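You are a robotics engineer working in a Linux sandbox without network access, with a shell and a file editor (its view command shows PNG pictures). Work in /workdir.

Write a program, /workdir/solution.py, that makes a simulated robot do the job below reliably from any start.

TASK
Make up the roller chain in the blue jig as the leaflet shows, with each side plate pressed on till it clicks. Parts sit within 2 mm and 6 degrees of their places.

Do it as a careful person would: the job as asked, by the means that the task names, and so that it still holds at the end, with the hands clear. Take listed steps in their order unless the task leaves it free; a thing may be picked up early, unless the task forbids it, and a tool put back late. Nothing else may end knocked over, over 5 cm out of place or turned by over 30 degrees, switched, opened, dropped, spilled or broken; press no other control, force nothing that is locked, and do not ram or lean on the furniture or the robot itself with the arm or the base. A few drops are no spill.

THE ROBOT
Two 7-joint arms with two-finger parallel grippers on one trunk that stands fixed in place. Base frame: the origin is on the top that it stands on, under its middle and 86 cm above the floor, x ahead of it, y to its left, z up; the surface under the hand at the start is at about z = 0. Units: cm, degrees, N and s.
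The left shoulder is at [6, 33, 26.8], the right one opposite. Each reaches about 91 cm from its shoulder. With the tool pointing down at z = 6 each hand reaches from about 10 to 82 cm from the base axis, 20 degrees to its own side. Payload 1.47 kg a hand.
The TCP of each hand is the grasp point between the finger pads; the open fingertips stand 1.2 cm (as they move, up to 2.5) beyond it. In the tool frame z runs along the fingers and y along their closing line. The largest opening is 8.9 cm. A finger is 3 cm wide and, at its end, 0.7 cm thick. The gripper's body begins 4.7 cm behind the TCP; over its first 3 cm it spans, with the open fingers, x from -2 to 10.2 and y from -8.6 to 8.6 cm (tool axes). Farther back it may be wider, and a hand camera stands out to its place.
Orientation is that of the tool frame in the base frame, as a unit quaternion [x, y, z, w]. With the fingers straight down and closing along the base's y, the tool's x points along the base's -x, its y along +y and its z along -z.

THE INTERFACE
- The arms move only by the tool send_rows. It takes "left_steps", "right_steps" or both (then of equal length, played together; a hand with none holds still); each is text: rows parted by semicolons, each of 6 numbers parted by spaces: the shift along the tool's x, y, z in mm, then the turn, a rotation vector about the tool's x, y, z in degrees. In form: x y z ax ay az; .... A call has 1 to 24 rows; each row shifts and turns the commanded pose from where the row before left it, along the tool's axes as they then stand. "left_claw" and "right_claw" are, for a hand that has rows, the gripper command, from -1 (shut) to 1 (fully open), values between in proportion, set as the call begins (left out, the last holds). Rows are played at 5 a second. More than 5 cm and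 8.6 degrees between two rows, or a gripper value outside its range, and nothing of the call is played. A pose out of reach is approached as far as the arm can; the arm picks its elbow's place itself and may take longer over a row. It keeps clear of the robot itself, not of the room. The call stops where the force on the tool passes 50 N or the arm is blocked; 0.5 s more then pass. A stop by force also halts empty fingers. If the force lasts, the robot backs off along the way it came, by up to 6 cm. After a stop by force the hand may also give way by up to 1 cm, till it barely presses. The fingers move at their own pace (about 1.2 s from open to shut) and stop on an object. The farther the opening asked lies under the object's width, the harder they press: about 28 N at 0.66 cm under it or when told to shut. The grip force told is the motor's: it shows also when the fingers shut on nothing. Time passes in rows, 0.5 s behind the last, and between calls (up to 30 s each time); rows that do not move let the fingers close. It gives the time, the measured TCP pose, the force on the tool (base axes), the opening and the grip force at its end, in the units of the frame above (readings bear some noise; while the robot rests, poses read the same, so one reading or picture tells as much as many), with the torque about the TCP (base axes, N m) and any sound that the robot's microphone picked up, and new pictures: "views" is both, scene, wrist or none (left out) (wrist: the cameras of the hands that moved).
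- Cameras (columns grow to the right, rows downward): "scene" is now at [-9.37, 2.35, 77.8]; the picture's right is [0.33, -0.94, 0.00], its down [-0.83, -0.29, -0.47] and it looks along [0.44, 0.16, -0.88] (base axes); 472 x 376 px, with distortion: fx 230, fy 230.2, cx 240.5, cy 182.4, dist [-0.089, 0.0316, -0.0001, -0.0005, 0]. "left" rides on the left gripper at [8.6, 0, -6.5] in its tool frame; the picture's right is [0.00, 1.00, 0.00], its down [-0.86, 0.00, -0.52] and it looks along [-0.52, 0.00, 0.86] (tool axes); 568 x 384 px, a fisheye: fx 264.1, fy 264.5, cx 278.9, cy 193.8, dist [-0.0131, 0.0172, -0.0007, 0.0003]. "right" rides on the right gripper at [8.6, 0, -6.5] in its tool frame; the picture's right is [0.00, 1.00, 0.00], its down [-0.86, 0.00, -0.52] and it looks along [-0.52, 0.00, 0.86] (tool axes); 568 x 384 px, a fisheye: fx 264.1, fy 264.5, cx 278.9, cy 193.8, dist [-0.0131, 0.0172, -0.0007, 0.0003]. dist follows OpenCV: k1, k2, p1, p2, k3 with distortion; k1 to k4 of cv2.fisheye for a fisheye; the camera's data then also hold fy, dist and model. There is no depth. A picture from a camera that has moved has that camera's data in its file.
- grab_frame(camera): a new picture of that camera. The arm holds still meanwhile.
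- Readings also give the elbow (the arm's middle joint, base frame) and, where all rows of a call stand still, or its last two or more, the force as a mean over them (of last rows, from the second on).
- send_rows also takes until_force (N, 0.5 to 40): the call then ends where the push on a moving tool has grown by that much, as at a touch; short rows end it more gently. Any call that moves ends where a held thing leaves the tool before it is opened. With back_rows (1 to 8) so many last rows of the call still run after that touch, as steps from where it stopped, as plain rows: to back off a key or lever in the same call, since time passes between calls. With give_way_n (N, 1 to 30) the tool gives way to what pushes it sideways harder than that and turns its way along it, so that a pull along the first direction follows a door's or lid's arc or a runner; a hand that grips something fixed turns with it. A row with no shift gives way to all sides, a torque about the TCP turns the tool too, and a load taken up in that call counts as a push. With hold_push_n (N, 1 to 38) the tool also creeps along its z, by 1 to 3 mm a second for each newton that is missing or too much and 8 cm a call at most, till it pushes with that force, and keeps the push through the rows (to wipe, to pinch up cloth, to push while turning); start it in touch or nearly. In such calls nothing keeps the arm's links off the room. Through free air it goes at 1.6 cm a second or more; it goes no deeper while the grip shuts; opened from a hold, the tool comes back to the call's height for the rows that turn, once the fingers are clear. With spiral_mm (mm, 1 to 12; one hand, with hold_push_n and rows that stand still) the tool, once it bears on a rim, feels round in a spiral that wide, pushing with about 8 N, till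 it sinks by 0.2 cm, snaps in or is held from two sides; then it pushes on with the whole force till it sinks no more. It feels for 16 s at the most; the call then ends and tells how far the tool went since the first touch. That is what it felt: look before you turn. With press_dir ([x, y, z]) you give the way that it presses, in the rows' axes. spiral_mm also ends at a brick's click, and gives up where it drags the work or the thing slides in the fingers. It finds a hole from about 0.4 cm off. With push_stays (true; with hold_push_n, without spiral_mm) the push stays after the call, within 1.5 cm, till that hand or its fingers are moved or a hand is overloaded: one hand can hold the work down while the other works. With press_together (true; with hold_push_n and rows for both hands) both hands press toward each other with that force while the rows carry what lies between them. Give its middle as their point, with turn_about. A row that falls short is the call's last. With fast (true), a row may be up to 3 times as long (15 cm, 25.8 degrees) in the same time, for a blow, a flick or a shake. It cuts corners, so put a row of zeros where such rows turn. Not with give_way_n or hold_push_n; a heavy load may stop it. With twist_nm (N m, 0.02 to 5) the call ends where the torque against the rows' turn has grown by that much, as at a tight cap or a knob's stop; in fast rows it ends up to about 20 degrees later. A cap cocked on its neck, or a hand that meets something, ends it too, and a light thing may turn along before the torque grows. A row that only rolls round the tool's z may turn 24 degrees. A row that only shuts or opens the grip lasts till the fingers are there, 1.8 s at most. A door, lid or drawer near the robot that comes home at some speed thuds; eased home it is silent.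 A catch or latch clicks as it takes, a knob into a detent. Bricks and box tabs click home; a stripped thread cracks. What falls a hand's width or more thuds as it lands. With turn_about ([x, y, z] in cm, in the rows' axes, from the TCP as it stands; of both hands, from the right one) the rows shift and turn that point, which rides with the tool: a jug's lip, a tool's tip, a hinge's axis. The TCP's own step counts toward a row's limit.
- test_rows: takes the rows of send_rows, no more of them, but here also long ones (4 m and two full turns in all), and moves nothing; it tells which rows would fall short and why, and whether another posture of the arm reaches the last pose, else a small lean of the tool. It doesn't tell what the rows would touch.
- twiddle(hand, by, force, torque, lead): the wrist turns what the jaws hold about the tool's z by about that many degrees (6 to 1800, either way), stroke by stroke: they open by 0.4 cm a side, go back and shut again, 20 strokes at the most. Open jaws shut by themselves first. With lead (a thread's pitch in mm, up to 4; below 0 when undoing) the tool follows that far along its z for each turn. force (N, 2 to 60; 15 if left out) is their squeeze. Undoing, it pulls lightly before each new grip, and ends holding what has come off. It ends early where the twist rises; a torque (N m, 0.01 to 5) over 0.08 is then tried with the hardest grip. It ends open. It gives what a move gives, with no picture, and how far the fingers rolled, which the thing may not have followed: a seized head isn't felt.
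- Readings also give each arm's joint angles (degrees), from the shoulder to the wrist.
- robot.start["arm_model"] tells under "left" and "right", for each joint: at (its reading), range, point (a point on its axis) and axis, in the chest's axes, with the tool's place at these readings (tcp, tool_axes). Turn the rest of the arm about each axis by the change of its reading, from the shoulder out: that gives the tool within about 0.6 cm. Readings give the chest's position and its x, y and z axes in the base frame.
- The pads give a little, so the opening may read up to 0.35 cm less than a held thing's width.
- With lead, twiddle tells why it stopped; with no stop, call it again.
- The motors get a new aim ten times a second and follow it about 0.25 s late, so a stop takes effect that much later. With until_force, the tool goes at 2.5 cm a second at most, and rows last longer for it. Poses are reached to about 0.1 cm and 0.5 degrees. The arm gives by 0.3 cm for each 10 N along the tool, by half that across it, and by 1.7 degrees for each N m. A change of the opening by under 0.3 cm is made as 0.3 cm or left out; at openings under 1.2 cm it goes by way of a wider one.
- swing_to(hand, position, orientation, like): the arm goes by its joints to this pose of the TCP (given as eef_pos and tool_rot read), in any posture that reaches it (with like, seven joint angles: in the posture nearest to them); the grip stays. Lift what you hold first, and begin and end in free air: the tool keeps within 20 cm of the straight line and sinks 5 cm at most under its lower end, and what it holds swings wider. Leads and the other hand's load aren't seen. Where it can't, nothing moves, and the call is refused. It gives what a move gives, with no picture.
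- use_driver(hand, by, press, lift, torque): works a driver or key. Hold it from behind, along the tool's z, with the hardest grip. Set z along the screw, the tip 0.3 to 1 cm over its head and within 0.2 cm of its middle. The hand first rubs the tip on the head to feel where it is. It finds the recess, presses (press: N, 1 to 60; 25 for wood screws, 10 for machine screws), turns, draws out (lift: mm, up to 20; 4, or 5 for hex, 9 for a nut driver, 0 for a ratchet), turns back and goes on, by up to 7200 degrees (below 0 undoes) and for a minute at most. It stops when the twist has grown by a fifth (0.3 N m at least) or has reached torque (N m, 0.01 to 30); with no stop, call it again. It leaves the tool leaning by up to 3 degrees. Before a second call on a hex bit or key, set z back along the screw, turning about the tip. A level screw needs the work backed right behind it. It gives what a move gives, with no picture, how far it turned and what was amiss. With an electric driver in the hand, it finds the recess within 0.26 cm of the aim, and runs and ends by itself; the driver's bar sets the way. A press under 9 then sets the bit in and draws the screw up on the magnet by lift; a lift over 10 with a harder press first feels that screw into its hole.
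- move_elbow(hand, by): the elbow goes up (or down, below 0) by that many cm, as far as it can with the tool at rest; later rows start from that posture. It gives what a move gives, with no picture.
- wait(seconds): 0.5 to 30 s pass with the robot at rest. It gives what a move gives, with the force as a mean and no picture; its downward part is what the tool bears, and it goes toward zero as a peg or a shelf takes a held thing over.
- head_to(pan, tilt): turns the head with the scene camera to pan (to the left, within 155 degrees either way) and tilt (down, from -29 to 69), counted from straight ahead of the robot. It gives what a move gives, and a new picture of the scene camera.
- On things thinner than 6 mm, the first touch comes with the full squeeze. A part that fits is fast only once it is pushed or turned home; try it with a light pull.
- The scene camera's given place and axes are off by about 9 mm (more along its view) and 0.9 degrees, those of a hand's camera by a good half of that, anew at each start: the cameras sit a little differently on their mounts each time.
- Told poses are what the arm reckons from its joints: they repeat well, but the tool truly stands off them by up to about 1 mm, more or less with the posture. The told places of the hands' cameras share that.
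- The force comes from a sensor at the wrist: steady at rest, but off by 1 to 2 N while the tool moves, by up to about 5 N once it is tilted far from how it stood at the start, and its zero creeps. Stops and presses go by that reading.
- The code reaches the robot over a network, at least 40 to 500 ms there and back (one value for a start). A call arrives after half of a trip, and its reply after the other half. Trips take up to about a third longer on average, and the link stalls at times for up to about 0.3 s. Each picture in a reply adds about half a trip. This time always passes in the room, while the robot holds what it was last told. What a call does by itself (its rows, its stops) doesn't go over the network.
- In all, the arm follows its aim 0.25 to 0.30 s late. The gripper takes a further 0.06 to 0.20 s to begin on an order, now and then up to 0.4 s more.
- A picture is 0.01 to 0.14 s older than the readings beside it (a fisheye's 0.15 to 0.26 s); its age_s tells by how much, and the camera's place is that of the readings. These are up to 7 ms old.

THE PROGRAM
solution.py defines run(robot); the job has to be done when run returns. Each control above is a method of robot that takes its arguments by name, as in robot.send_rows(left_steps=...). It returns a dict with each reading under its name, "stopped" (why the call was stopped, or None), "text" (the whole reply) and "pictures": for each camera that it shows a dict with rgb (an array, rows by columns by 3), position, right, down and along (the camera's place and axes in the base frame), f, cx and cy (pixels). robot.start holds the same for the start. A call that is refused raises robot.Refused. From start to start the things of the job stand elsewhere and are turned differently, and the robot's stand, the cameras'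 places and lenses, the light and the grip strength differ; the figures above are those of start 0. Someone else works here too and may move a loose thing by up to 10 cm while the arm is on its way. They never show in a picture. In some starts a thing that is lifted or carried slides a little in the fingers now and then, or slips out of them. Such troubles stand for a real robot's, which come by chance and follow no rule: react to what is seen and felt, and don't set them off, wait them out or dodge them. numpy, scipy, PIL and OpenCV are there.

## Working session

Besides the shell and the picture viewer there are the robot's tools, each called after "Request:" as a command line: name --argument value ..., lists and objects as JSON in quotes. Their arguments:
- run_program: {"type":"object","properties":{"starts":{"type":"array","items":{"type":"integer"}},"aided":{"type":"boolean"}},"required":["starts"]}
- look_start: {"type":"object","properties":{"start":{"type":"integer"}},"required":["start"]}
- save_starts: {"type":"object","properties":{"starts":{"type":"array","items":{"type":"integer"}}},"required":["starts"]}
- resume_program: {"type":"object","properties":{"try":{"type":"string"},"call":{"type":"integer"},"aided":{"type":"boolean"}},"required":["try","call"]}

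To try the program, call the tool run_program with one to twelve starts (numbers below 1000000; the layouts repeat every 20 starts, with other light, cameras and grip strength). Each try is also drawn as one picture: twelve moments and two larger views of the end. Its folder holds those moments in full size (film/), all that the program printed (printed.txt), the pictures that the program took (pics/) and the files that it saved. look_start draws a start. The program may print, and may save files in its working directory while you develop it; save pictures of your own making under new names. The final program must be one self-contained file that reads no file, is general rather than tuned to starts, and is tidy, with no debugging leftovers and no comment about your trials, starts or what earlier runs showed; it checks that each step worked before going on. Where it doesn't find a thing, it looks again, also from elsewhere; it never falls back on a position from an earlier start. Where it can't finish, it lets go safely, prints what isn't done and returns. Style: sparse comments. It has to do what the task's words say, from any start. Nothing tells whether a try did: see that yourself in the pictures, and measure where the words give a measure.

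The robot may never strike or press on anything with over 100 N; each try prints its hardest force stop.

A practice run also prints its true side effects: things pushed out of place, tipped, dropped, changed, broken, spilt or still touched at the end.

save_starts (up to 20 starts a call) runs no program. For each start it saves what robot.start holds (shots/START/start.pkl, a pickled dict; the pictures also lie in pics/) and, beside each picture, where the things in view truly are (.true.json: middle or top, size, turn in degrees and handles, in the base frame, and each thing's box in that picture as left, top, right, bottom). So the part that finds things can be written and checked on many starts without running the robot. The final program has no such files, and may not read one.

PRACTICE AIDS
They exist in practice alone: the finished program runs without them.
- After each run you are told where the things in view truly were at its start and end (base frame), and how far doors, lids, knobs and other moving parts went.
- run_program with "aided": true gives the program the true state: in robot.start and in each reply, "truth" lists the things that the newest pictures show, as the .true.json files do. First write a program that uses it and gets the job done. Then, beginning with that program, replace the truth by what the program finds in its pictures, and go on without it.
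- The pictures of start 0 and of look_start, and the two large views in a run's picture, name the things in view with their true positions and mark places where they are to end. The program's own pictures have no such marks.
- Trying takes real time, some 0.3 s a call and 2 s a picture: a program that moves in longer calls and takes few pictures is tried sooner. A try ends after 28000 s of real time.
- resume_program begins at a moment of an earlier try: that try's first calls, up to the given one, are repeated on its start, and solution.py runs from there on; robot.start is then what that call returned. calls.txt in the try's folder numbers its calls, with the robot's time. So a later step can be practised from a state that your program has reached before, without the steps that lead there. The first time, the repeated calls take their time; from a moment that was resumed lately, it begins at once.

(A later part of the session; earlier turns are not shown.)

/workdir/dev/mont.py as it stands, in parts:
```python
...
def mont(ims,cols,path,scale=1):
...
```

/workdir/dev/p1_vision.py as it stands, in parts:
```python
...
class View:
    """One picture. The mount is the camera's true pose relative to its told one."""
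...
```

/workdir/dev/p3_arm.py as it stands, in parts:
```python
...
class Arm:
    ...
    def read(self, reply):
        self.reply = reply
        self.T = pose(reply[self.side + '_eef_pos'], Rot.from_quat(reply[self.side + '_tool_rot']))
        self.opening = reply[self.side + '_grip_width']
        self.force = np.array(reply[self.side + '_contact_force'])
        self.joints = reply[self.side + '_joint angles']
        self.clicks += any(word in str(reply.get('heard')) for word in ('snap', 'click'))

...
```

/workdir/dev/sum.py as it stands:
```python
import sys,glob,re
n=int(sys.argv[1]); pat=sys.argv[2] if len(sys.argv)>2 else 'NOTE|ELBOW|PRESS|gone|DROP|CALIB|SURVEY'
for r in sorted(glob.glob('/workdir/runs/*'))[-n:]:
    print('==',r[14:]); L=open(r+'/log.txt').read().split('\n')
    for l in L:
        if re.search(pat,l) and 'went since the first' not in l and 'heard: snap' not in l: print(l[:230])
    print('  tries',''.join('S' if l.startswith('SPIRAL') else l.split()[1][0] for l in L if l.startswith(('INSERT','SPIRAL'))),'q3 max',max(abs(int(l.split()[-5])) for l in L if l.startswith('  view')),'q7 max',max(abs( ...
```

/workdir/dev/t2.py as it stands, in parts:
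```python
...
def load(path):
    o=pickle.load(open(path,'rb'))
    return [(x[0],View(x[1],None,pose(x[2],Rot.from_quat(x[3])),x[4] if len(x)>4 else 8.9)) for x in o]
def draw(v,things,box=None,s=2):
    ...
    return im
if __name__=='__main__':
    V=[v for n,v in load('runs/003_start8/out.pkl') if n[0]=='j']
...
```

```bash
cd /workdir; python3 dev/sum.py 3
```

```text
== 008_start1
  NOTE t=29.9 travel [36.00 21.66 11.41] left hand out of reach, approached as far as the arm can: row 1
ELBOW [31.10 -21.90 -22.10 160.60 22.40 37.80 -97.60]
CALIBRATED [36.31 20.99 4.74 0.00 0.00 89.98] [-0.48 -0.41 -0.55 0.02 0.39 0.03] [0.98 0.98 0.96 0.95 0.95 0.84 0.97]
SURVEY [p [26.8, 41.0] 93 0 0.87] [p [40.8, 41.0] 93 0 0.82] [p [33.8, 42.3] 83 0 0.85] [s [25.4, 29.4] 89 0 0.94] [s [25.4, 21.4] 89 0 0.95] [r [25.3, -1.0] 84 0 0.87] [r [43.3, 1.0] 86 0 0.92] [r [37.3, -1.0] 94 0 0.86] [r [31.3
gone
  NOTE t=125.6 travel [34.40 47.24 11.11] left hand out of reach, approached as far as the arm can: row 1
ELBOW [-9.00 -19.40 -18.50 156.70 -8.90 42.30 -116.20]
SURVEY [p [30.0, 35.3] 87 0 0.94] [p [26.8, 41.0] 92 0 0.88] [s [25.4, 29.4] 90 0 0.95] [s [25.4, 21.4] 89 0 0.93] [r [25.3, -1.0] 84 0 0.87] [r [43.3, 1.0] 86 0 0.88] [r [37.3, -1.0] 94 0 0.88] [r [31.3, 1.0] 91 0 0.92] [s [25.4,
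  NOTE t=143.2 travel [34.34 0.08 17.84] left hand out of reach, approached as far as the arm can: row 1
ELBOW [15.80 -4.30 33.00 129.60 2.90 53.60 -42.90]
  NOTE t=203.2 move [33.14 27.55 11.73] stopped in row 9 (left hand): the held thing left the tool; the commanded pose is now the measured one
DROPPED
  NOTE t=208.4 travel [33.14 27.56 11.73] left hand out of reach, approached as far as the arm can: row 1
ELBOW [-5.20 -30.40 18.20 163.50 12.50 46.40 90.00]
  NOTE t=217.7 travel [34.39 41.90 17.68] left hand out of reach, approached as far as the arm can: row 1
ELBOW [-3.50 -32.30 -13.30 154.40 -8.50 57.40 -100.40]
SURVEY [p [31.1, 32.0] 88 0 0.93] [s [25.4, 29.4] 89 0 0.95] [s [25.4, 21.4] 89 0 0.93] [r [25.3, -1.0] 84 0 0.86] [r [43.3, 1.0] 86 0 0.88] [r [37.3, -1.0] 94 0 0.90] [r [31.3, 1.0] 92 0 0.89] [s [25.4, 13.4] 90 0 0.93]
  NOTE t=406.3 travel [25.30 -0.96 6.82] left hand out of reach, approached as far as the arm can: row 1
ELBOW [25.90 2.30 34.30 144.90 -2.10 33.20 -33.00]
PRESS [0.06 0.01 0.07] [-3.80 2.70 20.20] 1
PRESS [0.03 -0.05 0.06] [-5.50 2.10 25.20] 1
PRESS [0.07 -0.01 0.07] [-3.60 1.90 19.60] 1
  tries pSpSpprrrrsss q3 max 44 q7 max 109
== 008_start2
CALIBRATED [36.30 21.03 4.77 0.00 0.00 89.86] [-0.70 0.25 0.25 -0.24 0.17 0.02] [0.98 0.98 0.93 0.97 0.94 0.83 0.96]
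SURVEY [r [25.3, -0.9] 84 0 0.87] [r [43.3, 1.0] 86 0 0.88] [r [37.3, -0.9] 95 0 0.90] [r [31.3, 1.1] 91 0 0.89] [s [25.4, 13.5] 89 0 0.94] [s [25.4, 21.4] 89 0 0.92] [p [40.8, 41.0] 92 0 0.82] [p [26.8, 41.1] 93 0 0.86] [p [33.8,
  NOTE t=187.0 travel [36.27 23.14 11.17] left hand out of reach, approached as far as the arm can: row 1
ELBOW [-12.40 -21.40 31.90 156.40 16.30 43.30 95.60]
  NOTE t=354.8 travel [25.23 -0.92 6.87] left hand out of reach, approached as far as the arm can: row 1
ELBOW [27.70 2.00 32.40 145.10 -1.50 33.20 -34.00]
PRESS [-0.00 -0.17 0.00] [-5.00 3.00 30.90] 1
PRESS [0.07 -0.04 0.04] [-3.60 0.60 19.20] 1
  NOTE t=521.8 travel [36.23 21.31 11.65] right hand out of reach, approached as far as the arm can: row 1
ELBOW [32.40 28.40 28.30 109.50 -1.70 26.60 -33.40]
CALIBRATED [36.27 21.04 4.79 0.00 0.00 89.92] [0.06 -0.03 -0.11 -0.49 -0.13 -0.01] [0.93 0.98 0.99 0.99 0.96 0.76 0.89]
  NOTE t=535.7 travel [36.27 21.26 12.78] right hand out of reach, approached as far as the arm can: row 1
ELBOW [42.50 37.30 24.50 84.70 -16.80 61.80 -109.20]
PRESS [0.05 0.09 0.01] [-1.40 -3.00 17.00] 1
  tries pSpprrrrrrsss q3 max 43 q7 max 112
== 008_start8
  NOTE t=19.3 travel [31.15 30.45 10.54] left hand out of reach, approached as far as the arm can: row 1
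ELBOW [27.00 -36.30 -25.00 168.40 -19.60 47.00 -70.20]
  NOTE t=29.5 travel [31.14 26.48 11.03] left hand out of reach, approached as far as the arm can: row 1
ELBOW [11.30 -33.20 -13.10 169.20 21.00 45.20 -105.40]
CALIBRATED [31.29 26.01 4.71 0.00 0.00 89.84] [-0.22 -0.04 -0.80 0.12 -0.02 -0.28] [0.98 0.99 0.95 0.97 0.96 0.84 0.98]
  NOTE t=40.5 travel [31.18 26.51 12.03] left hand out of reach, approached as far as the arm can: row 1
ELBOW [-4.40 -36.10 20.90 166.10 16.20 49.40 91.60]
  NOTE t=50.5 travel [29.36 46.99 17.76] left hand out of reach, approached as far as the arm can: row 1
ELBOW [-8.70 -40.40 -21.30 157.90 -15.30 61.30 -107.90]
SURVEY [p [35.8, 46.0] 92 0 0.76] [p [21.8, 46.0] 93 0 0.86] [p [28.8, 47.2] 83 0 0.86] [s [20.4, 34.4] 89 0 0.97] [s [20.4, 17.5] 89 0 0.94] [s [20.4, 26.4] 89 0 0.94] [r [20.3, 4.0] 84 0 0.88] [r [38.3, 6.0] 86 0 0.87] [r [32.3,
  NOTE t=143.0 travel [31.26 23.05 11.19] left hand out of reach, approached as far as the arm can: row 1
ELBOW [6.20 -30.90 17.20 165.00 12.10 45.40 102.60]
gone
SURVEY [r [20.3, 4.0] 84 0 0.89] [r [32.3, 4.0] 94 0 0.89] [s [20.5, 18.4] 89 0 0.94] [r [36.9, 12.3] 89 0 0.87] [s [20.4, 26.4] 89 0 0.95] [s [20.4, 34.4] 90 0 0.96]
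  NOTE t=253.9 travel [29.32 46.98 17.67] left hand out of reach, approached as far as the arm can: row 1
ELBOW [-15.10 -39.30 -15.40 158.40 -10.90 60.10 -111.60]
  NOTE t=307.1 travel [32.20 4.06 6.80] left hand out of reach, approached as far as the arm can: row 1
ELBOW [14.50 2.30 33.10 145.00 -2.20 33.20 -35.60]
  NOTE t=347.4 travel [20.35 3.98 6.85] left hand out of reach, approached as far as the arm can: row 1
ELBOW [23.00 -13.20 43.40 157.80 16.70 32.90 -43.90]
  tries pSpprrrrrrrrrrrrrrrrrrrrrr q3 max 51 q7 max 112
```

```bash
cd /workdir; grep -nE "^(gripped|held|aim|INSERT|SPIRAL|placed|lined)" runs/008_start8/log.txt | cut -c1-150 | head -64; cat > dev/lv.py <<'E'
import sys,json,glob,os; sys.path.insert(0,'/workdir/dev')
from t2 import *
exec(open('/workdir/dev/p2_find.py').read())
def views(run):
    meta=[json.loads(l) for l in open(run+'/views.jsonl')]
    files=[f for f in sorted(glob.glob(run+'/pics/*.png'),key=lambda f:int(os.path.basename(f).split('_')[0])) if not os.path.basename(f).startswith('000') and 'scene' not in f]
    class L:
        def __len__(s): return len(meta)
        def __getitem__(s,i):
            m,f=meta[i],files[len(files)-len(meta):][i]; p=json.load(open(f[:-4]+'.json')); p['rgb']=cv2.imread(f)[...,::-1].copy()
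            v=View(p,np.array(m['mount']),np.array(m['tool']),m['opening']); v.by=m['by']; return v
    return L()
def sheet(run,idx,box=(170,40,390,340),cols=8,s=1):
    V=views(run); ims=[]
    for i in idx:
        v=V[i]; im=draw(v,[],box,s).copy(); cv2.putText(im,f'{i} {v.by}',(3,14),0,.5,(255,255,0)); ims.append(im)
    mont(ims,cols,'/workdir/pics/m.png')
if __name__=='__main__':
    idx=eval(sys.argv[2]); sheet(sys.argv[1],idx,*[eval(a) for a in sys.argv[3:]])
E
grep -c "  view" runs/008_start8/log.txt; python3 dev/lv.py runs/008_start8 "[13,15,21,25,26,27,31,33,37,39,49,51,52,55,56,-1]"
```

```text
25:gripped [-0.04 -0.03 0.00 -0.00 0.00 -0.35] 0.68 [0.08 0.00 0.10 -0.00 -0.12 -0.91]
28:held 0.65 [-0.03 0.00 -0.00 0.00 -0.00 -0.25] 0.71 [0.07 0.00 0.10 0.00 -0.32 -0.97]
29:held 0.70 [-0.01 -0.02 0.00 -0.00 -0.00 -0.07] 0.72 [0.06 -0.04 0.08 0.00 -0.26 0.94]
31:aim [-5.08 0.00 -0.32 0.00 0.00 0.00] 2.54
32:lined up [-0.01 0.02 0.49] 0.31
33:INSERT pin link 0 0 [0.02 0.01 0.23] [0.00 0.00 0.40]
35:SPIRAL [-0.03 0.07 -0.09] [0.60 0.20 0.30]
37:placed [-5.03 0.07 -0.33 -0.00 0.00 -179.42] 0.88
42:gripped [-0.04 0.01 0.00 -0.00 0.00 -0.21] 0.66 [0.05 -0.01 0.05 0.00 -0.42 -0.61]
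45:held 0.64 [-0.06 -0.01 -0.00 0.00 0.00 -0.06] 0.70 [-0.05 -0.01 0.02 -0.00 0.09 0.01]
46:held 0.66 [-0.02 -0.00 -0.00 0.00 0.00 -0.13] 0.66 [0.05 0.00 0.06 0.00 -0.43 -0.22]
48:aim [0.00 0.00 -0.32 0.00 0.00 0.00] 2.54
49:lined up [-0.06 -0.02 0.44] 0.19
50:INSERT pin link 0 0 [0.02 -0.02 -0.06] [-0.30 -0.20 0.50]
52:placed [-0.03 -0.00 -0.36 -0.00 -0.00 0.31] 0.76
59:gripped [-0.01 -0.05 0.00 0.00 -0.00 0.02] 0.60 [0.06 -0.02 0.07 0.00 -0.33 0.52]
62:held 0.60 [-0.03 0.04 -0.00 0.00 -0.00 -0.12] 0.64 [0.06 0.04 0.07 0.00 -0.45 -0.65]
63:held 0.59 [-0.02 -0.01 0.00 0.00 0.00 0.16] 0.61 [0.08 0.00 0.10 0.00 -0.16 1.34]
65:aim [5.08 0.00 -0.32 0.00 0.00 0.00] 2.54
66:lined up [-0.03 0.04 0.48] 0.24
67:INSERT pin link 0 0 [0.05 0.01 -0.02] [-0.40 0.20 0.80]
69:placed [5.05 -0.00 -0.37 -0.00 0.00 -0.12] 0.79
74:gripped [-0.09 -0.04 0.00 0.00 0.00 -0.04] 0.86 [-0.01 0.00 0.00 0.00 0.30 -0.06]
77:held 0.80 [-0.01 0.00 -0.00 0.00 0.00 -0.00] 0.80 [-0.03 0.00 -0.01 -0.00 0.42 0.01]
78:held 0.79 [-0.01 0.00 -0.00 0.00 0.00 -0.01] 0.79 [-0.03 0.00 -0.01 0.00 0.45 -0.01]
80:aim [-7.61 0.02 0.00 0.00 0.00 0.71] 2.56
81:lined up [0.02 -0.01 3.07] 0.17
82:INSERT roller link 0 0 [0.12 -0.05 2.83] [-0.50 -0.30 0.70]
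83:lined up [-0.04 -0.02 3.09] 0.01
84:INSERT roller link 0.10 0.00 [-0.03 0.13 1.31] [0.30 2.40 -1.10]
85:lined up [0.01 -0.07 3.09] -0.48
86:INSERT roller link -0.10 0.00 [0.00 -0.04 -0.09] [-0.50 -0.10 0.90]
88:placed [-7.59 -0.03 -0.01 -0.00 -0.00 179.48] 0.83
101:gripped [-0.03 -0.04 0.00 -0.00 0.00 -0.13] 0.82 [-0.05 0.01 -0.04 -0.00 0.19 -0.33]
104:held 0.79 [-0.01 0.00 -0.00 0.00 -0.00 -0.10] 0.79 [-0.08 0.01 -0.06 0.00 0.27 -0.27]
105:held 0.79 [-0.00 0.00 -0.00 0.00 -0.00 -0.10] 0.79 [-0.06 0.01 -0.05 0.00 0.16 -0.28]
107:aim [-2.54 0.02 0.00 0.00 0.00 -0.78] 2.56
108:lined up [-0.03 -0.03 3.13] -0.16
109:INSERT roller link 0 0 [0.01 -0.00 -0.02] [-0.20 -0.10 0.60]
111:placed [-2.51 -0.04 -0.02 0.00 0.00 178.81] 0.67
116:gripped [-0.02 -0.04 0.00 0.00 0.00 -0.18] 0.85 [-0.04 0.00 -0.04 -0.00 0.11 -0.41]
121:held 0.80 [-0.00 0.01 0.00 0.00 0.00 -0.08] 0.81 [-0.06 0.01 -0.05 0.00 0.13 -0.21]
122:held 0.81 [0.01 0.01 -0.00 0.00 -0.00 -0.09] 0.82 [-0.05 0.01 -0.05 0.00 0.15 -0.26]
124:aim [2.51 0.01 0.00 0.00 0.00 -0.67] 2.58
125:lined up [-0.02 0.05 3.09] -0.29
126:INSERT roller link 0 0 [0.02 -0.04 -0.02] [-0.30 -0.20 0.30]
128:placed [2.52 -0.03 -0.08 0.00 -0.00 178.70] 0.71
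133:gripped [-0.01 -0.03 0.00 0.00 0.00 -0.16] 0.82 [-0.05 0.01 -0.05 0.00 0.09 -0.54]
138:held 0.48 [0.01 -0.00 0.00 0.00 0.00 -0.05] 0.48 [0.14 0.01 -0.20 0.00 -4.67 -0.75]
139:held 0.48 [0.00 -0.00 0.00 -0.00 -0.00 -0.09] 0.48 [0.14 0.01 -0.20 -0.00 -4.67 -0.70]
141:aim [7.62 -0.01 0.00 0.00 0.00 0.32] 2.53
142:lined up [0.03 -0.02 3.07] 0.06
143:INSERT roller link 0 0 [0.07 0.01 2.99] [-0.40 -0.30 0.50]
144:lined up [-0.01 -0.05 3.11] 0.06
145:INSERT roller link 0.10 0.00 [0.04 -0.04 3.00] [0.30 0.00 0.60]
146:lined up [-0.01 -0.04 3.01] -0.18
147:INSERT roller link -0.10 0.00 [0.03 -0.04 2.95] [0.20 -0.10 -0.60]
148:lined up [-0.01 0.01 3.11] -0.18
149:INSERT roller link 0.00 0.10 [0.04 0.03 2.96] [-0.30 -0.20 0.80]
150:lined up [0.02 0.00 3.06] 0.30
151:INSERT roller link -0.00 -0.10 [0.02 -0.01 3.00] [0.00 -0.30 0.80]
152:lined up [-0.05 -0.02 3.08] -0.18
153:INSERT roller link 0.07 0.07 [0.09 0.02 2.99] [-0.20 -0.10 0.40]
154:lined up [0.03 0.01 3.11] 0.06
55Traceback (most recent call last):
  File "/workdir/dev/lv.py", line 19, in <module>
    idx=eval(sys.argv[2]); sheet(sys.argv[1],idx,*[eval(a) for a in sys.argv[3:]])
                           ~~~~~^^^^^^^^^^^^^^^^^^^^^^^^^^^^^^^^^^^^^^^^^^^^^^^^^^
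  File "/workdir/dev/lv.py", line 16, in sheet
    v=V[i]; im=draw(v,[],box,s).copy(); cv2.putText(im,f'{i} {v.by}',(3,14),0,.5,(255,255,0)); ims.append(im)
      ~^^^
  File "/workdir/dev/lv.py", line 10, in __getitem__
    m,f=meta[i],files[len(files)-len(meta):][i]; p=json.load(open(f[:-4]+'.json')); p['rgb']=cv2.imread(f)[...,::-1].copy()
        ~~~~^^^
IndexError: list index out of range
```

View /workdir/pics/m.png

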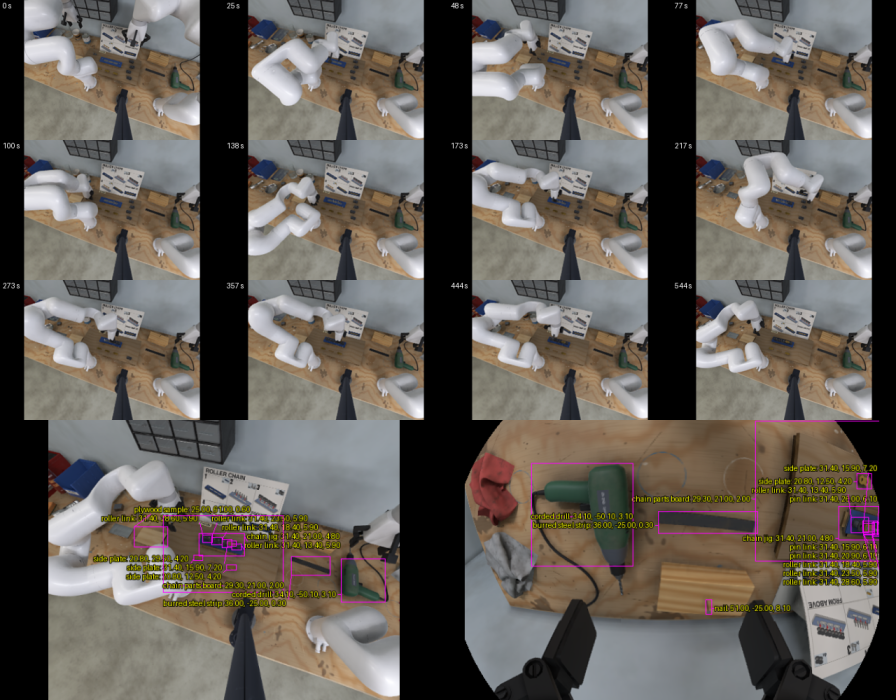

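```bash
cd /workdir && wc -l dev/*.py && cat dev/p1_vision.py
```

```text
   49 dev/ba0.py
   42 dev/base.py
   19 dev/ik.py
   19 dev/lv.py
    9 dev/mont.py
   14 dev/p0_debug.py
  367 dev/p1_vision.py
  166 dev/p2_find.py
  145 dev/p3_arm.py
  292 dev/p4_job.py
    7 dev/sum.py
   25 dev/t1.py
   33 dev/t2.py
   22 dev/t3.py
   30 dev/vis0.py
 1239 total
"""Make up the roller chain in the blue jig: pin links, roller links, then side plates.

Lengths are in cm. A pose is a 4 x 4 matrix. A part's x runs along its length, its z along its
pins or holes, and its origin is the middle of its underside.
"""
import cv2
import numpy as np
from scipy.ndimage import map_coordinates
from scipy.spatial.transform import Rotation as Rot

inv = np.linalg.inv
norm = np.linalg.norm

PITCH = 2.54
THICK = 0.32
PIN_LENGTH = 3.25
ROLLER_HEIGHT = 2.23
JIG_HEIGHT = 1.5
POST_HEIGHT = 1.6
STAND_HEIGHT = 0.8
UP = np.array([0.0, 0.0, 1.0])


# ---------------------------------------------------------------- poses

def pose(p=(0, 0, 0), rotation=None):
    T = np.eye(4)
    T[:3, 3] = p
    if rotation is not None:
        T[:3, :3] = rotation.as_matrix()
    return T


def shift(x=0.0, y=0.0, z=0.0):
    return pose((x, y, z))


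def turn(axis, degrees):
    return pose(rotation=Rot.from_euler(axis, degrees, degrees=True))


def from_vector(v):
    return pose(v[:3], Rot.from_rotvec(v[3:], degrees=True))


def to_vector(T):
    return np.r_[T[:3, 3], Rot.from_matrix(T[:3, :3]).as_rotvec(degrees=True)]


def apply(T, points):
    return points @ T[:3, :3].T + T[:3, 3]


def heading(T):
    return np.degrees(np.arctan2(T[1, 0], T[0, 0]))


def level(p, yaw):
    return pose(p) @ turn('z', yaw)


def wrap(angle, period=360.0):
    return (angle + period / 2) % period - period / 2


def unit(v):
    return v / (norm(v, axis=-1, keepdims=True) + 1e-12)


def fingertip(opening):
    """How far the fingertips stand beyond the TCP."""
    return 2.52 - 0.0277 * (opening - 2.0) ** 2


# ---------------------------------------------------------------- shapes

def circle(x, radius, count):
    a = (np.arange(count) + 0.5) * 2 * np.pi / count
    out = np.stack([np.cos(a), np.sin(a), 0 * a], 1)
    return out * radius + [x, 0, 0], out


def polygon(corners, spacing):
    """Points and outward normals along the sides of an anticlockwise polygon."""
    corners = np.c_[corners, np.zeros(len(corners))]
    points, normals = [], []
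    for a, b in zip(corners, np.roll(corners, -1, 0)):
        count = max(2, int(norm(b - a) / spacing))
        points += [a + (b - a) * t for t in (np.arange(count) + 1) / (count + 1)]
        normals += [np.cross(unit(b - a), UP)] * count
    return np.array(points), np.array(normals)


def rims(points, normals, z0, z1, eye):
    """The edges of an upright wall that may show, with their tangents."""
    near, far = (z1, z0) if eye[2] > (z0 + z1) / 2 else (z0, z1)
    sight = eye - points - near * UP
    facing = (sight * normals).sum(1)
    width = (z1 - z0) * facing / (sight ** 2).sum(1)
    crease = (facing <= 0) | (width > 0.011)
    tangents = np.cross(UP, normals)
    return (np.r_[points[crease] + near * UP, points[facing > 0] + far * UP],
            np.r_[tangents[crease], tangents[facing > 0]])


class Plate:
    """A figure-of-eight link plate."""

    def __init__(self, radius, waist, z0, holes):
        self.radius, self.waist, self.z0, self.z1 = radius, waist, z0, z0 + THICK
        self.arc = (PITCH ** 2 / 4 + waist ** 2 - radius ** 2) / (2 * (radius - waist))
        self.join = PITCH / 2 * self.arc / (radius + self.arc)
        lobe, out = circle(PITCH / 2, radius, 32)
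        keep = lobe[:, 0] > self.join
        x = np.linspace(-0.8, 0.8, 7)
        y = np.sqrt(self.arc ** 2 - x ** 2)
        side = np.stack([x, waist + self.arc - y, 0 * x], 1)
        half = np.r_[lobe[keep], side], np.r_[out[keep], np.stack([-x, y, 0 * x], 1) / self.arc]
        self.outline = [np.r_[h, -h] for h in half]
        self.holes = [circle(x, 0.42, 16) for x in (-PITCH / 2, PITCH / 2) if holes]
        flat = [lobe, -lobe, np.r_[side[3:4], -side[3:4]] + [[[-1, 0, 0]], [[1, 0, 0]]]]
        self.hulls = [np.r_[f.reshape(-1, 3) + self.z0 * UP, f.reshape(-1, 3) + self.z1 * UP] for f in flat]

    def inside(self, P):
        x, y, z = abs(P[..., 0]), abs(P[..., 1]), P[..., 2]
        lobe = np.hypot(x - PITCH / 2, y) < self.radius
        middle = (x < self.join) & (y < self.waist + x * x / (2 * self.arc))
        return (lobe | middle) & (z > self.z0 + 0.02) & (z < self.z1 - 0.02)

    def edges(self, eye):
        found = [rims(*self.outline, self.z0, self.z1, eye)]
        face = self.z1 if eye[2] > self.z0 else self.z0
        found += [(p + face * UP, np.cross(UP, n)) for p, n in self.holes if abs(unit(eye)[2]) > 0.3]
        return found


class Rod:
    """A pin, post or roller; tip is the radius of its chamfered end's face."""

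    def __init__(self, x, radius, z0, z1, tip=None):
        self.x, self.radius, self.z0, self.z1, self.tip = x, radius, z0, z1, tip
        ring = circle(x, radius, 16)[0]
        self.hulls = [np.r_[ring + z0 * UP, ring + z1 * UP]]

    def inside(self, P):
        return ((np.hypot(P[..., 0] - self.x, P[..., 1]) < self.radius - 0.03)
                & (P[..., 2] > self.z0) & (P[..., 2] < self.z1 - 0.06))

    def edges(self, eye):
        sight = (eye - [self.x, 0, 0]) * [1, 1, 0]
        found = []
        if norm(sight) > 0.15 * abs(eye[2]):
            across = np.cross(UP, unit(sight)) * self.radius
            axis = np.arange(self.z0 + 0.2, self.z1 - 0.15, 0.25)[:, None] * UP + [self.x, 0, 0]
            found += [(axis + s * across, np.tile(UP, (len(axis), 1))) for s in (-1, 1)]
        if self.tip:
            points, normals = circle(self.x, self.tip, 16)
            shown = (normals @ sight < 0) | (eye[2] > self.z1 + 0.3 * norm(sight))
            found.append((points[shown] + self.z1 * UP, np.cross(UP, normals[shown])))
        return found


class JigPlate:
    """The jig's blue top with its three pockets; the origin is the middle of its top face."""

    hulls = []

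    def __init__(self):
        a, b, c = 2.355, 1.09, 0.52
        pocket = np.array([(c - a, -b), (a - c, -b), (a, c - b), (a, b - c),
                           (a - c, b), (c - a, b), (-a, b - c), (-a, c - b)])
        self.walls = [polygon([(-11.5, -3), (11.5, -3), (11.5, 3), (-11.5, 3)], 0.6)]
        for x in (-2 * PITCH, 0, 2 * PITCH):
            points, normals = polygon(pocket + [x, 0], 0.3)
            self.walls.append((points, -normals))

    def inside(self, P):
        x, y, z = abs(P[..., 0]), abs(P[..., 1]), P[..., 2]
        pocket = (x < 7.5) & (y < 1.15) & (z > -THICK - 0.02)
        return (x < 11.4) & (y < 2.9) & (z < -0.02) & (z > -JIG_HEIGHT) & ~pocket

    def edges(self, eye):
        return [rims(points, normals, -THICK, 0, eye) for points, normals in self.walls]


class Shape:
    def __init__(self, name, colour, width, height, solids):
        self.name, self.colour, self.width, self.height, self.solids = name, colour, width, height, solids
        self.middle = UP * height / 2
        self.hulls = [h for s in solids for h in s.hulls]

    def inside(self, P):
        return np.any([s.inside(P) for s in self.solids], 0)

    def edges(self, eye):
        found = [e for s in self.solids for e in s.edges(eye)]
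        return np.concatenate([e[0] for e in found]), np.concatenate([e[1] for e in found])


ENDS = (-PITCH / 2, PITCH / 2)
PIN_LINK = Shape('pin link', 'grey', 0.8, PIN_LENGTH,
                 [Plate(1.04, 0.86, 0, False)] + [Rod(x, 0.397, THICK, PIN_LENGTH, 0.32) for x in ENDS])
ROLLER_LINK = Shape('roller link', 'grey', 2.4, ROLLER_HEIGHT,
                    [Plate(1.2, 0.99, z, True) for z in (0, ROLLER_HEIGHT - THICK)]
                    + [Rod(x, 0.794, THICK, ROLLER_HEIGHT - THICK) for x in ENDS])
SIDE_PLATE = Shape('side plate', 'brass', 2.05, THICK, [Plate(1.04, 0.86, 0, True)])
JIG = Shape('jig', 'blue', 6, 0, [JigPlate()] + [Rod(7 * x, 0.397, 0, POST_HEIGHT, 0.32) for x in ENDS])


# ---------------------------------------------------------------- pictures

def camera_pose(picture):
    axes = np.array([picture['right'], picture['down'], picture['along']]).T
    return pose(picture['position'], Rot.from_matrix(axes))


class View:
    """One picture. The mount is the camera's true pose relative to its told one."""

    def __init__(self, picture, mount=None, tool=None, opening=None):
        self.picture, self.tool, self.opening = picture, tool, opening
        self.told = camera_pose(picture)
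        self.mount = np.eye(4) if mount is None else mount
        self.rgb = picture['rgb'].astype(np.float32)
        self.K = np.array([[picture['f'], 0, picture['cx']], [0, picture['fy'], picture['cy']], [0, 0, 1.0]])
        self.dist = np.array(picture['dist'], float)
        soft = cv2.GaussianBlur(self.rgb, (0, 0), 0.6)
        red, green, blue = np.moveaxis(soft, 2, 0)
        self.channels = [(red + green + blue) / 3, (blue - red) * 0.7, (green - (red + blue) / 2) * 0.7]
        self.blueness = np.log((blue + 8) / (red + 8))
        grain = abs(self.channels[0] - cv2.blur(self.channels[0], (3, 3)))
        self.noise = 1.0 + 4 * float(np.median(grain[60:-60, 100:-100]))

    @property
    def camera(self):
        return self.told @ self.mount

    def project(self, points, camera=None):
        q = apply(inv(self.camera if camera is None else camera), points)
        r = np.hypot(q[..., 0], q[..., 1]) + 1e-9
        angle = np.arctan2(r, q[..., 2])
        scale = angle * np.polyval(np.r_[self.dist[3::-1], 1], angle ** 2) / r
        return q[..., :2] * scale[..., None] * self.K[[0, 1], [0, 1]] + self.K[:2, 2]

    def on_plane(self, pixels, z):
        """Where the pixels' rays meet the level plane at z."""
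        pixels = np.asarray(pixels, float).reshape(-1, 1, 2)
        undistort = cv2.fisheye.undistortPoints if self.picture['model'] == 'fisheye' else cv2.undistortPoints
        rays = np.c_[undistort(pixels, self.K, self.dist)[:, 0], np.ones(len(pixels))] @ self.camera[:3, :3].T
        eye = self.camera[:3, 3]
        return eye + rays * ((z - eye[2]) / np.minimum(rays[:, 2], -1e-3))[:, None]

    def finger_boxes(self):
        gap, tip = self.opening / 2, fingertip(self.opening)
        boxes = [((-1.55, gap + 0.06, tip - 4.5), (1.55, gap + 0.85, tip + 0.05)),
                 ((-1.4, gap + 0.5, tip - 4.5), (1.4, gap + 1.65, tip - 1.3)),
                 ((-1.9, gap + 0.06, -6.0), (1.9, gap + 3.0, tip - 3.6)),
                 ((-1.9, gap + 2.0, -6.0), (1.9, gap + 5.5, tip - 4.6))]
        return [np.sort(np.array(b) * [1, s, 1], 0) for b in boxes for s in (-1, 1)]

    def in_frame(self, pixels):
        rows, columns = self.rgb.shape[:2]
        u, v = pixels[..., 0], pixels[..., 1]
        return ((u > 4) & (u < columns - 5) & (v > 4) & (v < rows - 25)
                & (norm(pixels - self.K[:2, 2], axis=-1) < 0.485 * columns))

    def sees(self, points, things=()):
        """Which points are in the frame and hidden neither by the fingers nor by the things."""
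        eye = self.camera[:3, 3]
        seen = self.in_frame(self.project(points))
        origin = apply(inv(self.tool), eye)
        rays = apply(inv(self.tool), points) - origin + 1e-9
        for low, high in self.finger_boxes():
            a, b = (low - origin) / rays, (high - origin) / rays
            enter, leave = np.minimum(a, b).max(1), np.maximum(a, b).min(1)
            seen &= ~((enter < leave) & (enter < 1))
        path = points[:, None] + unit(eye - points)[:, None] * np.arange(0.12, 6, 0.2)[:, None]
        for shape, T in things:
            seen &= ~shape.inside(apply(inv(T), path)).any(1)
        return seen

    def contour(self, shape, T, others=()):
        """The shape's visible edge points in its own frame, their pixels and their normals there."""
        points, tangents = shape.edges(apply(inv(T), self.camera[:3, 3]))
        seen = self.sees(apply(T, points), [(shape, T), *others])
        points, tangents = points[seen], tangents[seen]
        pixels = self.project(apply(T, points))
        along = unit(self.project(apply(T, points + 0.01 * tangents)) - pixels)
        return points, pixels, along[:, ::-1] * [1, -1]

    def find_edges(self, pixels, normals, reach):
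        """Distance along each normal to the likeliest edge, and that edge's clearness from 0 to 1."""
        steps = np.arange(-reach - 1.25, reach + 1.26, 0.25)
        line = pixels[:, None] + steps[:, None] * normals[:, None]
        grid = line[..., None, :] + np.array([-1.3, 0, 1.3])[:, None] * (normals[:, ::-1] * [1, -1])[:, None, None]
        slope = 0
        for channel in self.channels:
            profile = map_coordinates(channel, [grid[..., 1], grid[..., 0]], order=1, mode='nearest').mean(2)
            slope = slope + (profile[:, 6:] - profile[:, :-6]) ** 2
        slope, steps = np.sqrt(slope), steps[5:-5]
        before, here, after = slope[:, :-4], slope[:, 2:-2], slope[:, 4:]
        peak = (here >= slope[:, 1:-3]) & (here >= slope[:, 3:-1])
        best = (peak * np.sqrt(here) * np.exp(-(steps / reach) ** 2)).argmax(1)
        i = np.arange(len(best)), best
        fine = 0.25 * (after[i] - before[i]) / np.maximum(2 * here[i] - before[i] - after[i], 1e-3)
        clear = peak[i] * np.clip((here[i] / self.noise - 0.7) / 1.8, 0, 1)
        return steps[best] + np.clip(fine, -0.2, 0.2), clear

    def agreement(self, shape, T, others=()):
        """The share of the shape's visible edges that the picture shows where they should be."""
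        points, pixels, normals = self.contour(shape, T, others)
        if len(points) < 20:
            return 0.0
        offset, clear = self.find_edges(pixels, normals, 2.0)
        return float(np.mean(clear * np.exp(-(offset / 1.1) ** 4)))

    def silhouette(self, hulls):
        mask = np.zeros(self.rgb.shape[:2], np.uint8)
        for hull in hulls:
            corners = np.round(self.project(hull) * 8).astype(np.int32)
            cv2.fillConvexPoly(mask, cv2.convexHull(corners), 1, shift=3)
        return mask

    def covers(self, shape, T):
        return self.silhouette([apply(T, h) for h in shape.hulls])


def fit(views, shape, start, slack, others=(), reaches=(5, 3, 2, 1.5, 1.5), frame=None, calibrate=False):
    """Move the shape till its edges lie on the pictures' edges.

    Slack says how far start may be off, along and about the axes of frame (the shape's own if left
    out). With calibrate the views' common camera mount is fitted too.
    """
    slack = np.r_[slack, [1.0] * 3 + [1.5] * 3 if calibrate else []]
    free = np.flatnonzero(slack)
    x, mount = np.zeros(12), views[0].mount
    frame = start @ pose(shape.middle) if frame is None else frame

    def placed(x):
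        return frame @ from_vector(x[:6]) @ inv(frame) @ start

    def misses(x):
        T, fitted = placed(x), mount @ from_vector(x[6:])
        return np.concatenate([((v.project(apply(T, points), v.told @ fitted) - goal) * normals).sum(1)
                               for v, points, goal, normals, _ in marks])

    for reach in reaches:
        marks = []
        for view in views:
            points, pixels, normals = view.contour(shape, placed(x), others)
            if len(points):
                offset, clear = view.find_edges(pixels, normals, reach)
                marks.append((view, points, pixels + normals * offset[:, None], normals, clear))
        if not marks:
            break
        clear = np.concatenate([m[4] for m in marks])
        miss = misses(x)
        slopes = np.stack([(misses(x + 0.01 * np.eye(12)[k]) - miss) / 0.01 for k in free], 1)
        step, stiffness = np.zeros(len(free)), slack[free] ** -2.0
        for _ in range(5):
            weighted = slopes.T * clear / (1 + ((miss + slopes @ step) / (0.3 * reach)) ** 2)
            step = -np.linalg.solve(weighted @ slopes + np.diag(stiffness), weighted @ miss + stiffness * x[free])
        x[free] += step
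        if calibrate:
            for view in views:
                view.mount = mount @ from_vector(x[6:])
    return placed(x)
```

```bash
cd /workdir && cat dev/p2_find.py
```

```text
# ---------------------------------------------------------------- finding things

def find_jig(view, z):
    """Rough poses of the jig-sized blue patches in the picture, were they at height z."""
    blue = cv2.blur(view.blueness, (3, 3)) - np.median(view.blueness).clip(-0.2, 0.1) > 0.6
    blue = cv2.morphologyEx(blue.astype(np.uint8), cv2.MORPH_OPEN, np.ones((2, 2), np.uint8))
    count, labels = cv2.connectedComponents(blue)
    found = []
    for k in range(1, count):
        pixels = np.argwhere(labels == k)[:, ::-1]
        if len(pixels) < 200:
            continue
        points = view.on_plane(pixels, z)[:, :2].astype(np.float32)
        middle, (length, width), yaw = cv2.minAreaRect(points)
        if length < width:
            length, width, yaw = width, length, yaw + 90
        misfit = abs(np.log(length / 23.3)) + 0.5 * abs(np.log(max(width, 0.1) / 6.4))
        if misfit < 0.35:
            found.append((misfit, level([*middle, z], 90 + wrap(yaw - 90, 180))))
    return sorted(found, key=lambda f: f[0])


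class Part:
    def __init__(self, shape, T, score=0.0):
        self.shape, self.T, self.score = shape, T, score

    @property
    def middle(self):
        return apply(self.T, self.shape.middle)

    @property
    def tilt(self):
        return np.degrees(np.arccos(np.clip(self.T[2, 2], -1, 1)))


def resting_poses(shape):
    """How the shape can lie on a level top, with its middle over the origin, and its turns."""
    if shape is SIDE_PLATE:
        return [(shift(z=STAND_HEIGHT), 180), (np.eye(4), 180)]
    if shape is ROLLER_LINK:
        return [(np.eye(4), 180), (shift(0, ROLLER_HEIGHT / 2, 1.2) @ turn('x', 90), 180)]
    return [(np.eye(4), 180), (shift(0, 1.6, 1.08) @ turn('x', 103), 360)]


class Board:
    """The parts board, laid out from the jig that stands on it."""

    LOW, HIGH = np.array([-30.0, -12.0]), np.array([30.0, 16.0])

    def __init__(self, jig):
        self.jig = jig
        self.z = jig[2, 3] - JIG_HEIGHT

    def holds(self, points, margin=0.0):
        local = apply(inv(self.jig), points)[..., :2]
        return ((local > self.LOW - margin) & (local < self.HIGH + margin)).all(-1)

    def over_jig(self, points, margin=0.0):
        return (abs(apply(inv(self.jig), points)[..., :2]) < np.array([11.5, 3.0]) + margin).all(-1)

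    def colour_masks(self, view):
        """Pixels over the board that are greyer or yellower than its wood, and the jig's blue ones."""
        rows, columns = view.blueness.shape
        pixels = np.stack(np.meshgrid(np.arange(0, columns, 4), np.arange(0, rows, 4)), -1) + 1.5
        ground = view.on_plane(pixels, self.z)
        shown = self.holds(ground, -0.3) & view.sees(ground) & (norm(ground - view.camera[:3, 3], axis=1) < 36)
        shown = cv2.resize(shown.reshape(pixels.shape[:2]).astype(np.uint8), (columns, rows),
                           interpolation=cv2.INTER_NEAREST) > 0
        if not shown.any():
            return dict(grey=shown, brass=shown, blue=shown)
        tint = cv2.GaussianBlur(view.blueness, (0, 0), 1.0)
        tint = tint - np.percentile(tint[shown], 40)
        return dict(grey=shown & (tint > 0.22) & (tint < 1.0), brass=shown & (tint < -0.3), blue=tint > 1.0)


def edge_field(view, blur):
    """Edge direction as a doubled angle, its length saturating with contrast."""
    slopes = [cv2.Sobel(c, cv2.CV_32F, 1, 0) + 1j * cv2.Sobel(c, cv2.CV_32F, 0, 1) for c in view.channels]
    field = sum(s * s for s in slopes)
    field = field / (abs(field) + (8 * view.noise) ** 2)
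    return cv2.GaussianBlur(field.real, (0, 0), blur) + 1j * cv2.GaussianBlur(field.imag, (0, 0), blur)


def settle(views, shape, T, slack=(0.5, 0.5, 0.0, 0.0, 0.0, 8.0), **more):
    """Like fit, but with the slack along and about level axes under the shape."""
    return fit(views, shape, T, slack, frame=level(apply(T, shape.middle), heading(T)), **more)


def explain(view, mask, patch, shapes, heights, others=()):
    """The part and pose that best account for one coloured patch of the picture."""
    pixels = np.argwhere(patch)[:, ::-1]
    middle = pixels.mean(0)
    scale = view.K[0, 0] / norm(view.on_plane(middle, heights[0])[0] - view.camera[:3, 3])
    field = edge_field(view, max(0.8, 0.07 * scale))
    stride = max(1, int(scale / 10))
    reach = np.arange(-int(1.8 * scale), int(1.8 * scale) + 1, stride)
    moves = np.stack(np.meshgrid(reach, reach), -1).reshape(-1, 2)
    limit = np.array(mask.shape[::-1]) - 1

    def sample(image, at):
        at = np.clip(np.round(at).astype(int)[None] + moves[:, None], 0, limit)
        return image[at[..., 1], at[..., 0]]

    best = None
    for shape, z in [(s, z) for s in shapes for z in heights]:
        for rest, turns in resting_poses(shape):
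            height = z + apply(rest, shape.middle)[2]
            place = view.on_plane(middle, height)[0] * [1, 1, 0] + z * UP
            guesses = []
            for yaw in range(0, turns, 10):
                T = level(place, yaw) @ rest
                _, outline, normals = view.contour(shape, T)
                if len(outline) < 30:
                    continue
                along = (normals[:, 0] - 1j * normals[:, 1]) ** 2
                body = np.argwhere(view.covers(shape, T))[:, ::-1]
                score = ((sample(field, outline[::2]) * along[::2]).real.mean(1)
                         + 0.3 * sample(mask, body[::len(body) // 40 + 1]).mean(1))
                guesses.append((score.max(), yaw, moves[score.argmax()]))
            for _, yaw, move in sorted(guesses, key=lambda g: -g[0])[:2]:
                T = level(view.on_plane(middle + move, height)[0] * [1, 1, 0] + z * UP, yaw) @ rest
                T = settle([view], shape, T, others=others, reaches=(4, 3, 2, 1.5))
                cover = view.covers(shape, T) > 0
                if (cover & patch).sum() < 0.3 * min(cover.sum(), patch.sum()):
                    continue
                score = view.agreement(shape, T, others) * min(1.0, 0.4 + 1.5 * mask[cover].mean())
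                if best is None or score > best.score:
                    best = Part(shape, T, score)
    return best


def find_parts(view, board, shapes, ignore=None, heights=None, others=()):
    """The parts of these shapes, all of one colour, that lie in view."""
    mask = board.colour_masks(view)[shapes[0].colour]
    if ignore is not None:
        mask &= ~ignore
    left, found = cv2.morphologyEx(mask.astype(np.uint8), cv2.MORPH_OPEN, np.ones((2, 2), np.uint8)), []
    for _ in range(14):
        count, labels, stats, middles = cv2.connectedComponentsWithStats(left)
        if count < 2:
            break
        distance = norm(view.on_plane(middles[1:], board.z + 1) - view.camera[:3, 3], axis=1)
        area = stats[1:, cv2.CC_STAT_AREA] * (distance / view.K[0, 0]) ** 2
        if area.max() < 1.2:
            break
        patch = labels == 1 + area.argmax()
        if area.max() > 16:
            pixels = np.argwhere(patch)
            far = norm(pixels - pixels[norm(pixels - pixels.mean(0), axis=1).argmax()], axis=1)
            patch[tuple(pixels[far > 4.5 * view.K[0, 0] / distance[area.argmax()]].T)] = False
        part = explain(view, mask, patch, shapes, heights or [board.z], others)
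        if part is not None and part.score > 0.55:
            found.append(part)
            left[cv2.dilate(view.covers(part.shape, part.T), np.ones((7, 7), np.uint8)) > 0] = 0
        else:
            left[patch] = 0
    return found


def jig_mask(view, jig):
    corners = np.array([[x, y, z] for x in (0, 1.5) for y in (-3.1, 3.1) for z in (-JIG_HEIGHT, 0)])
    blocks = [corners + [x, 0, 0] for x in np.linspace(-11.6, 10.1, 16)]
    chain = [(corners + [x, 0, JIG_HEIGHT]) * [1, 0.42, 2] for x in np.linspace(-10.2, 8.7, 14)]
    return view.silhouette([apply(jig, b) for b in blocks + chain]) > 0
```

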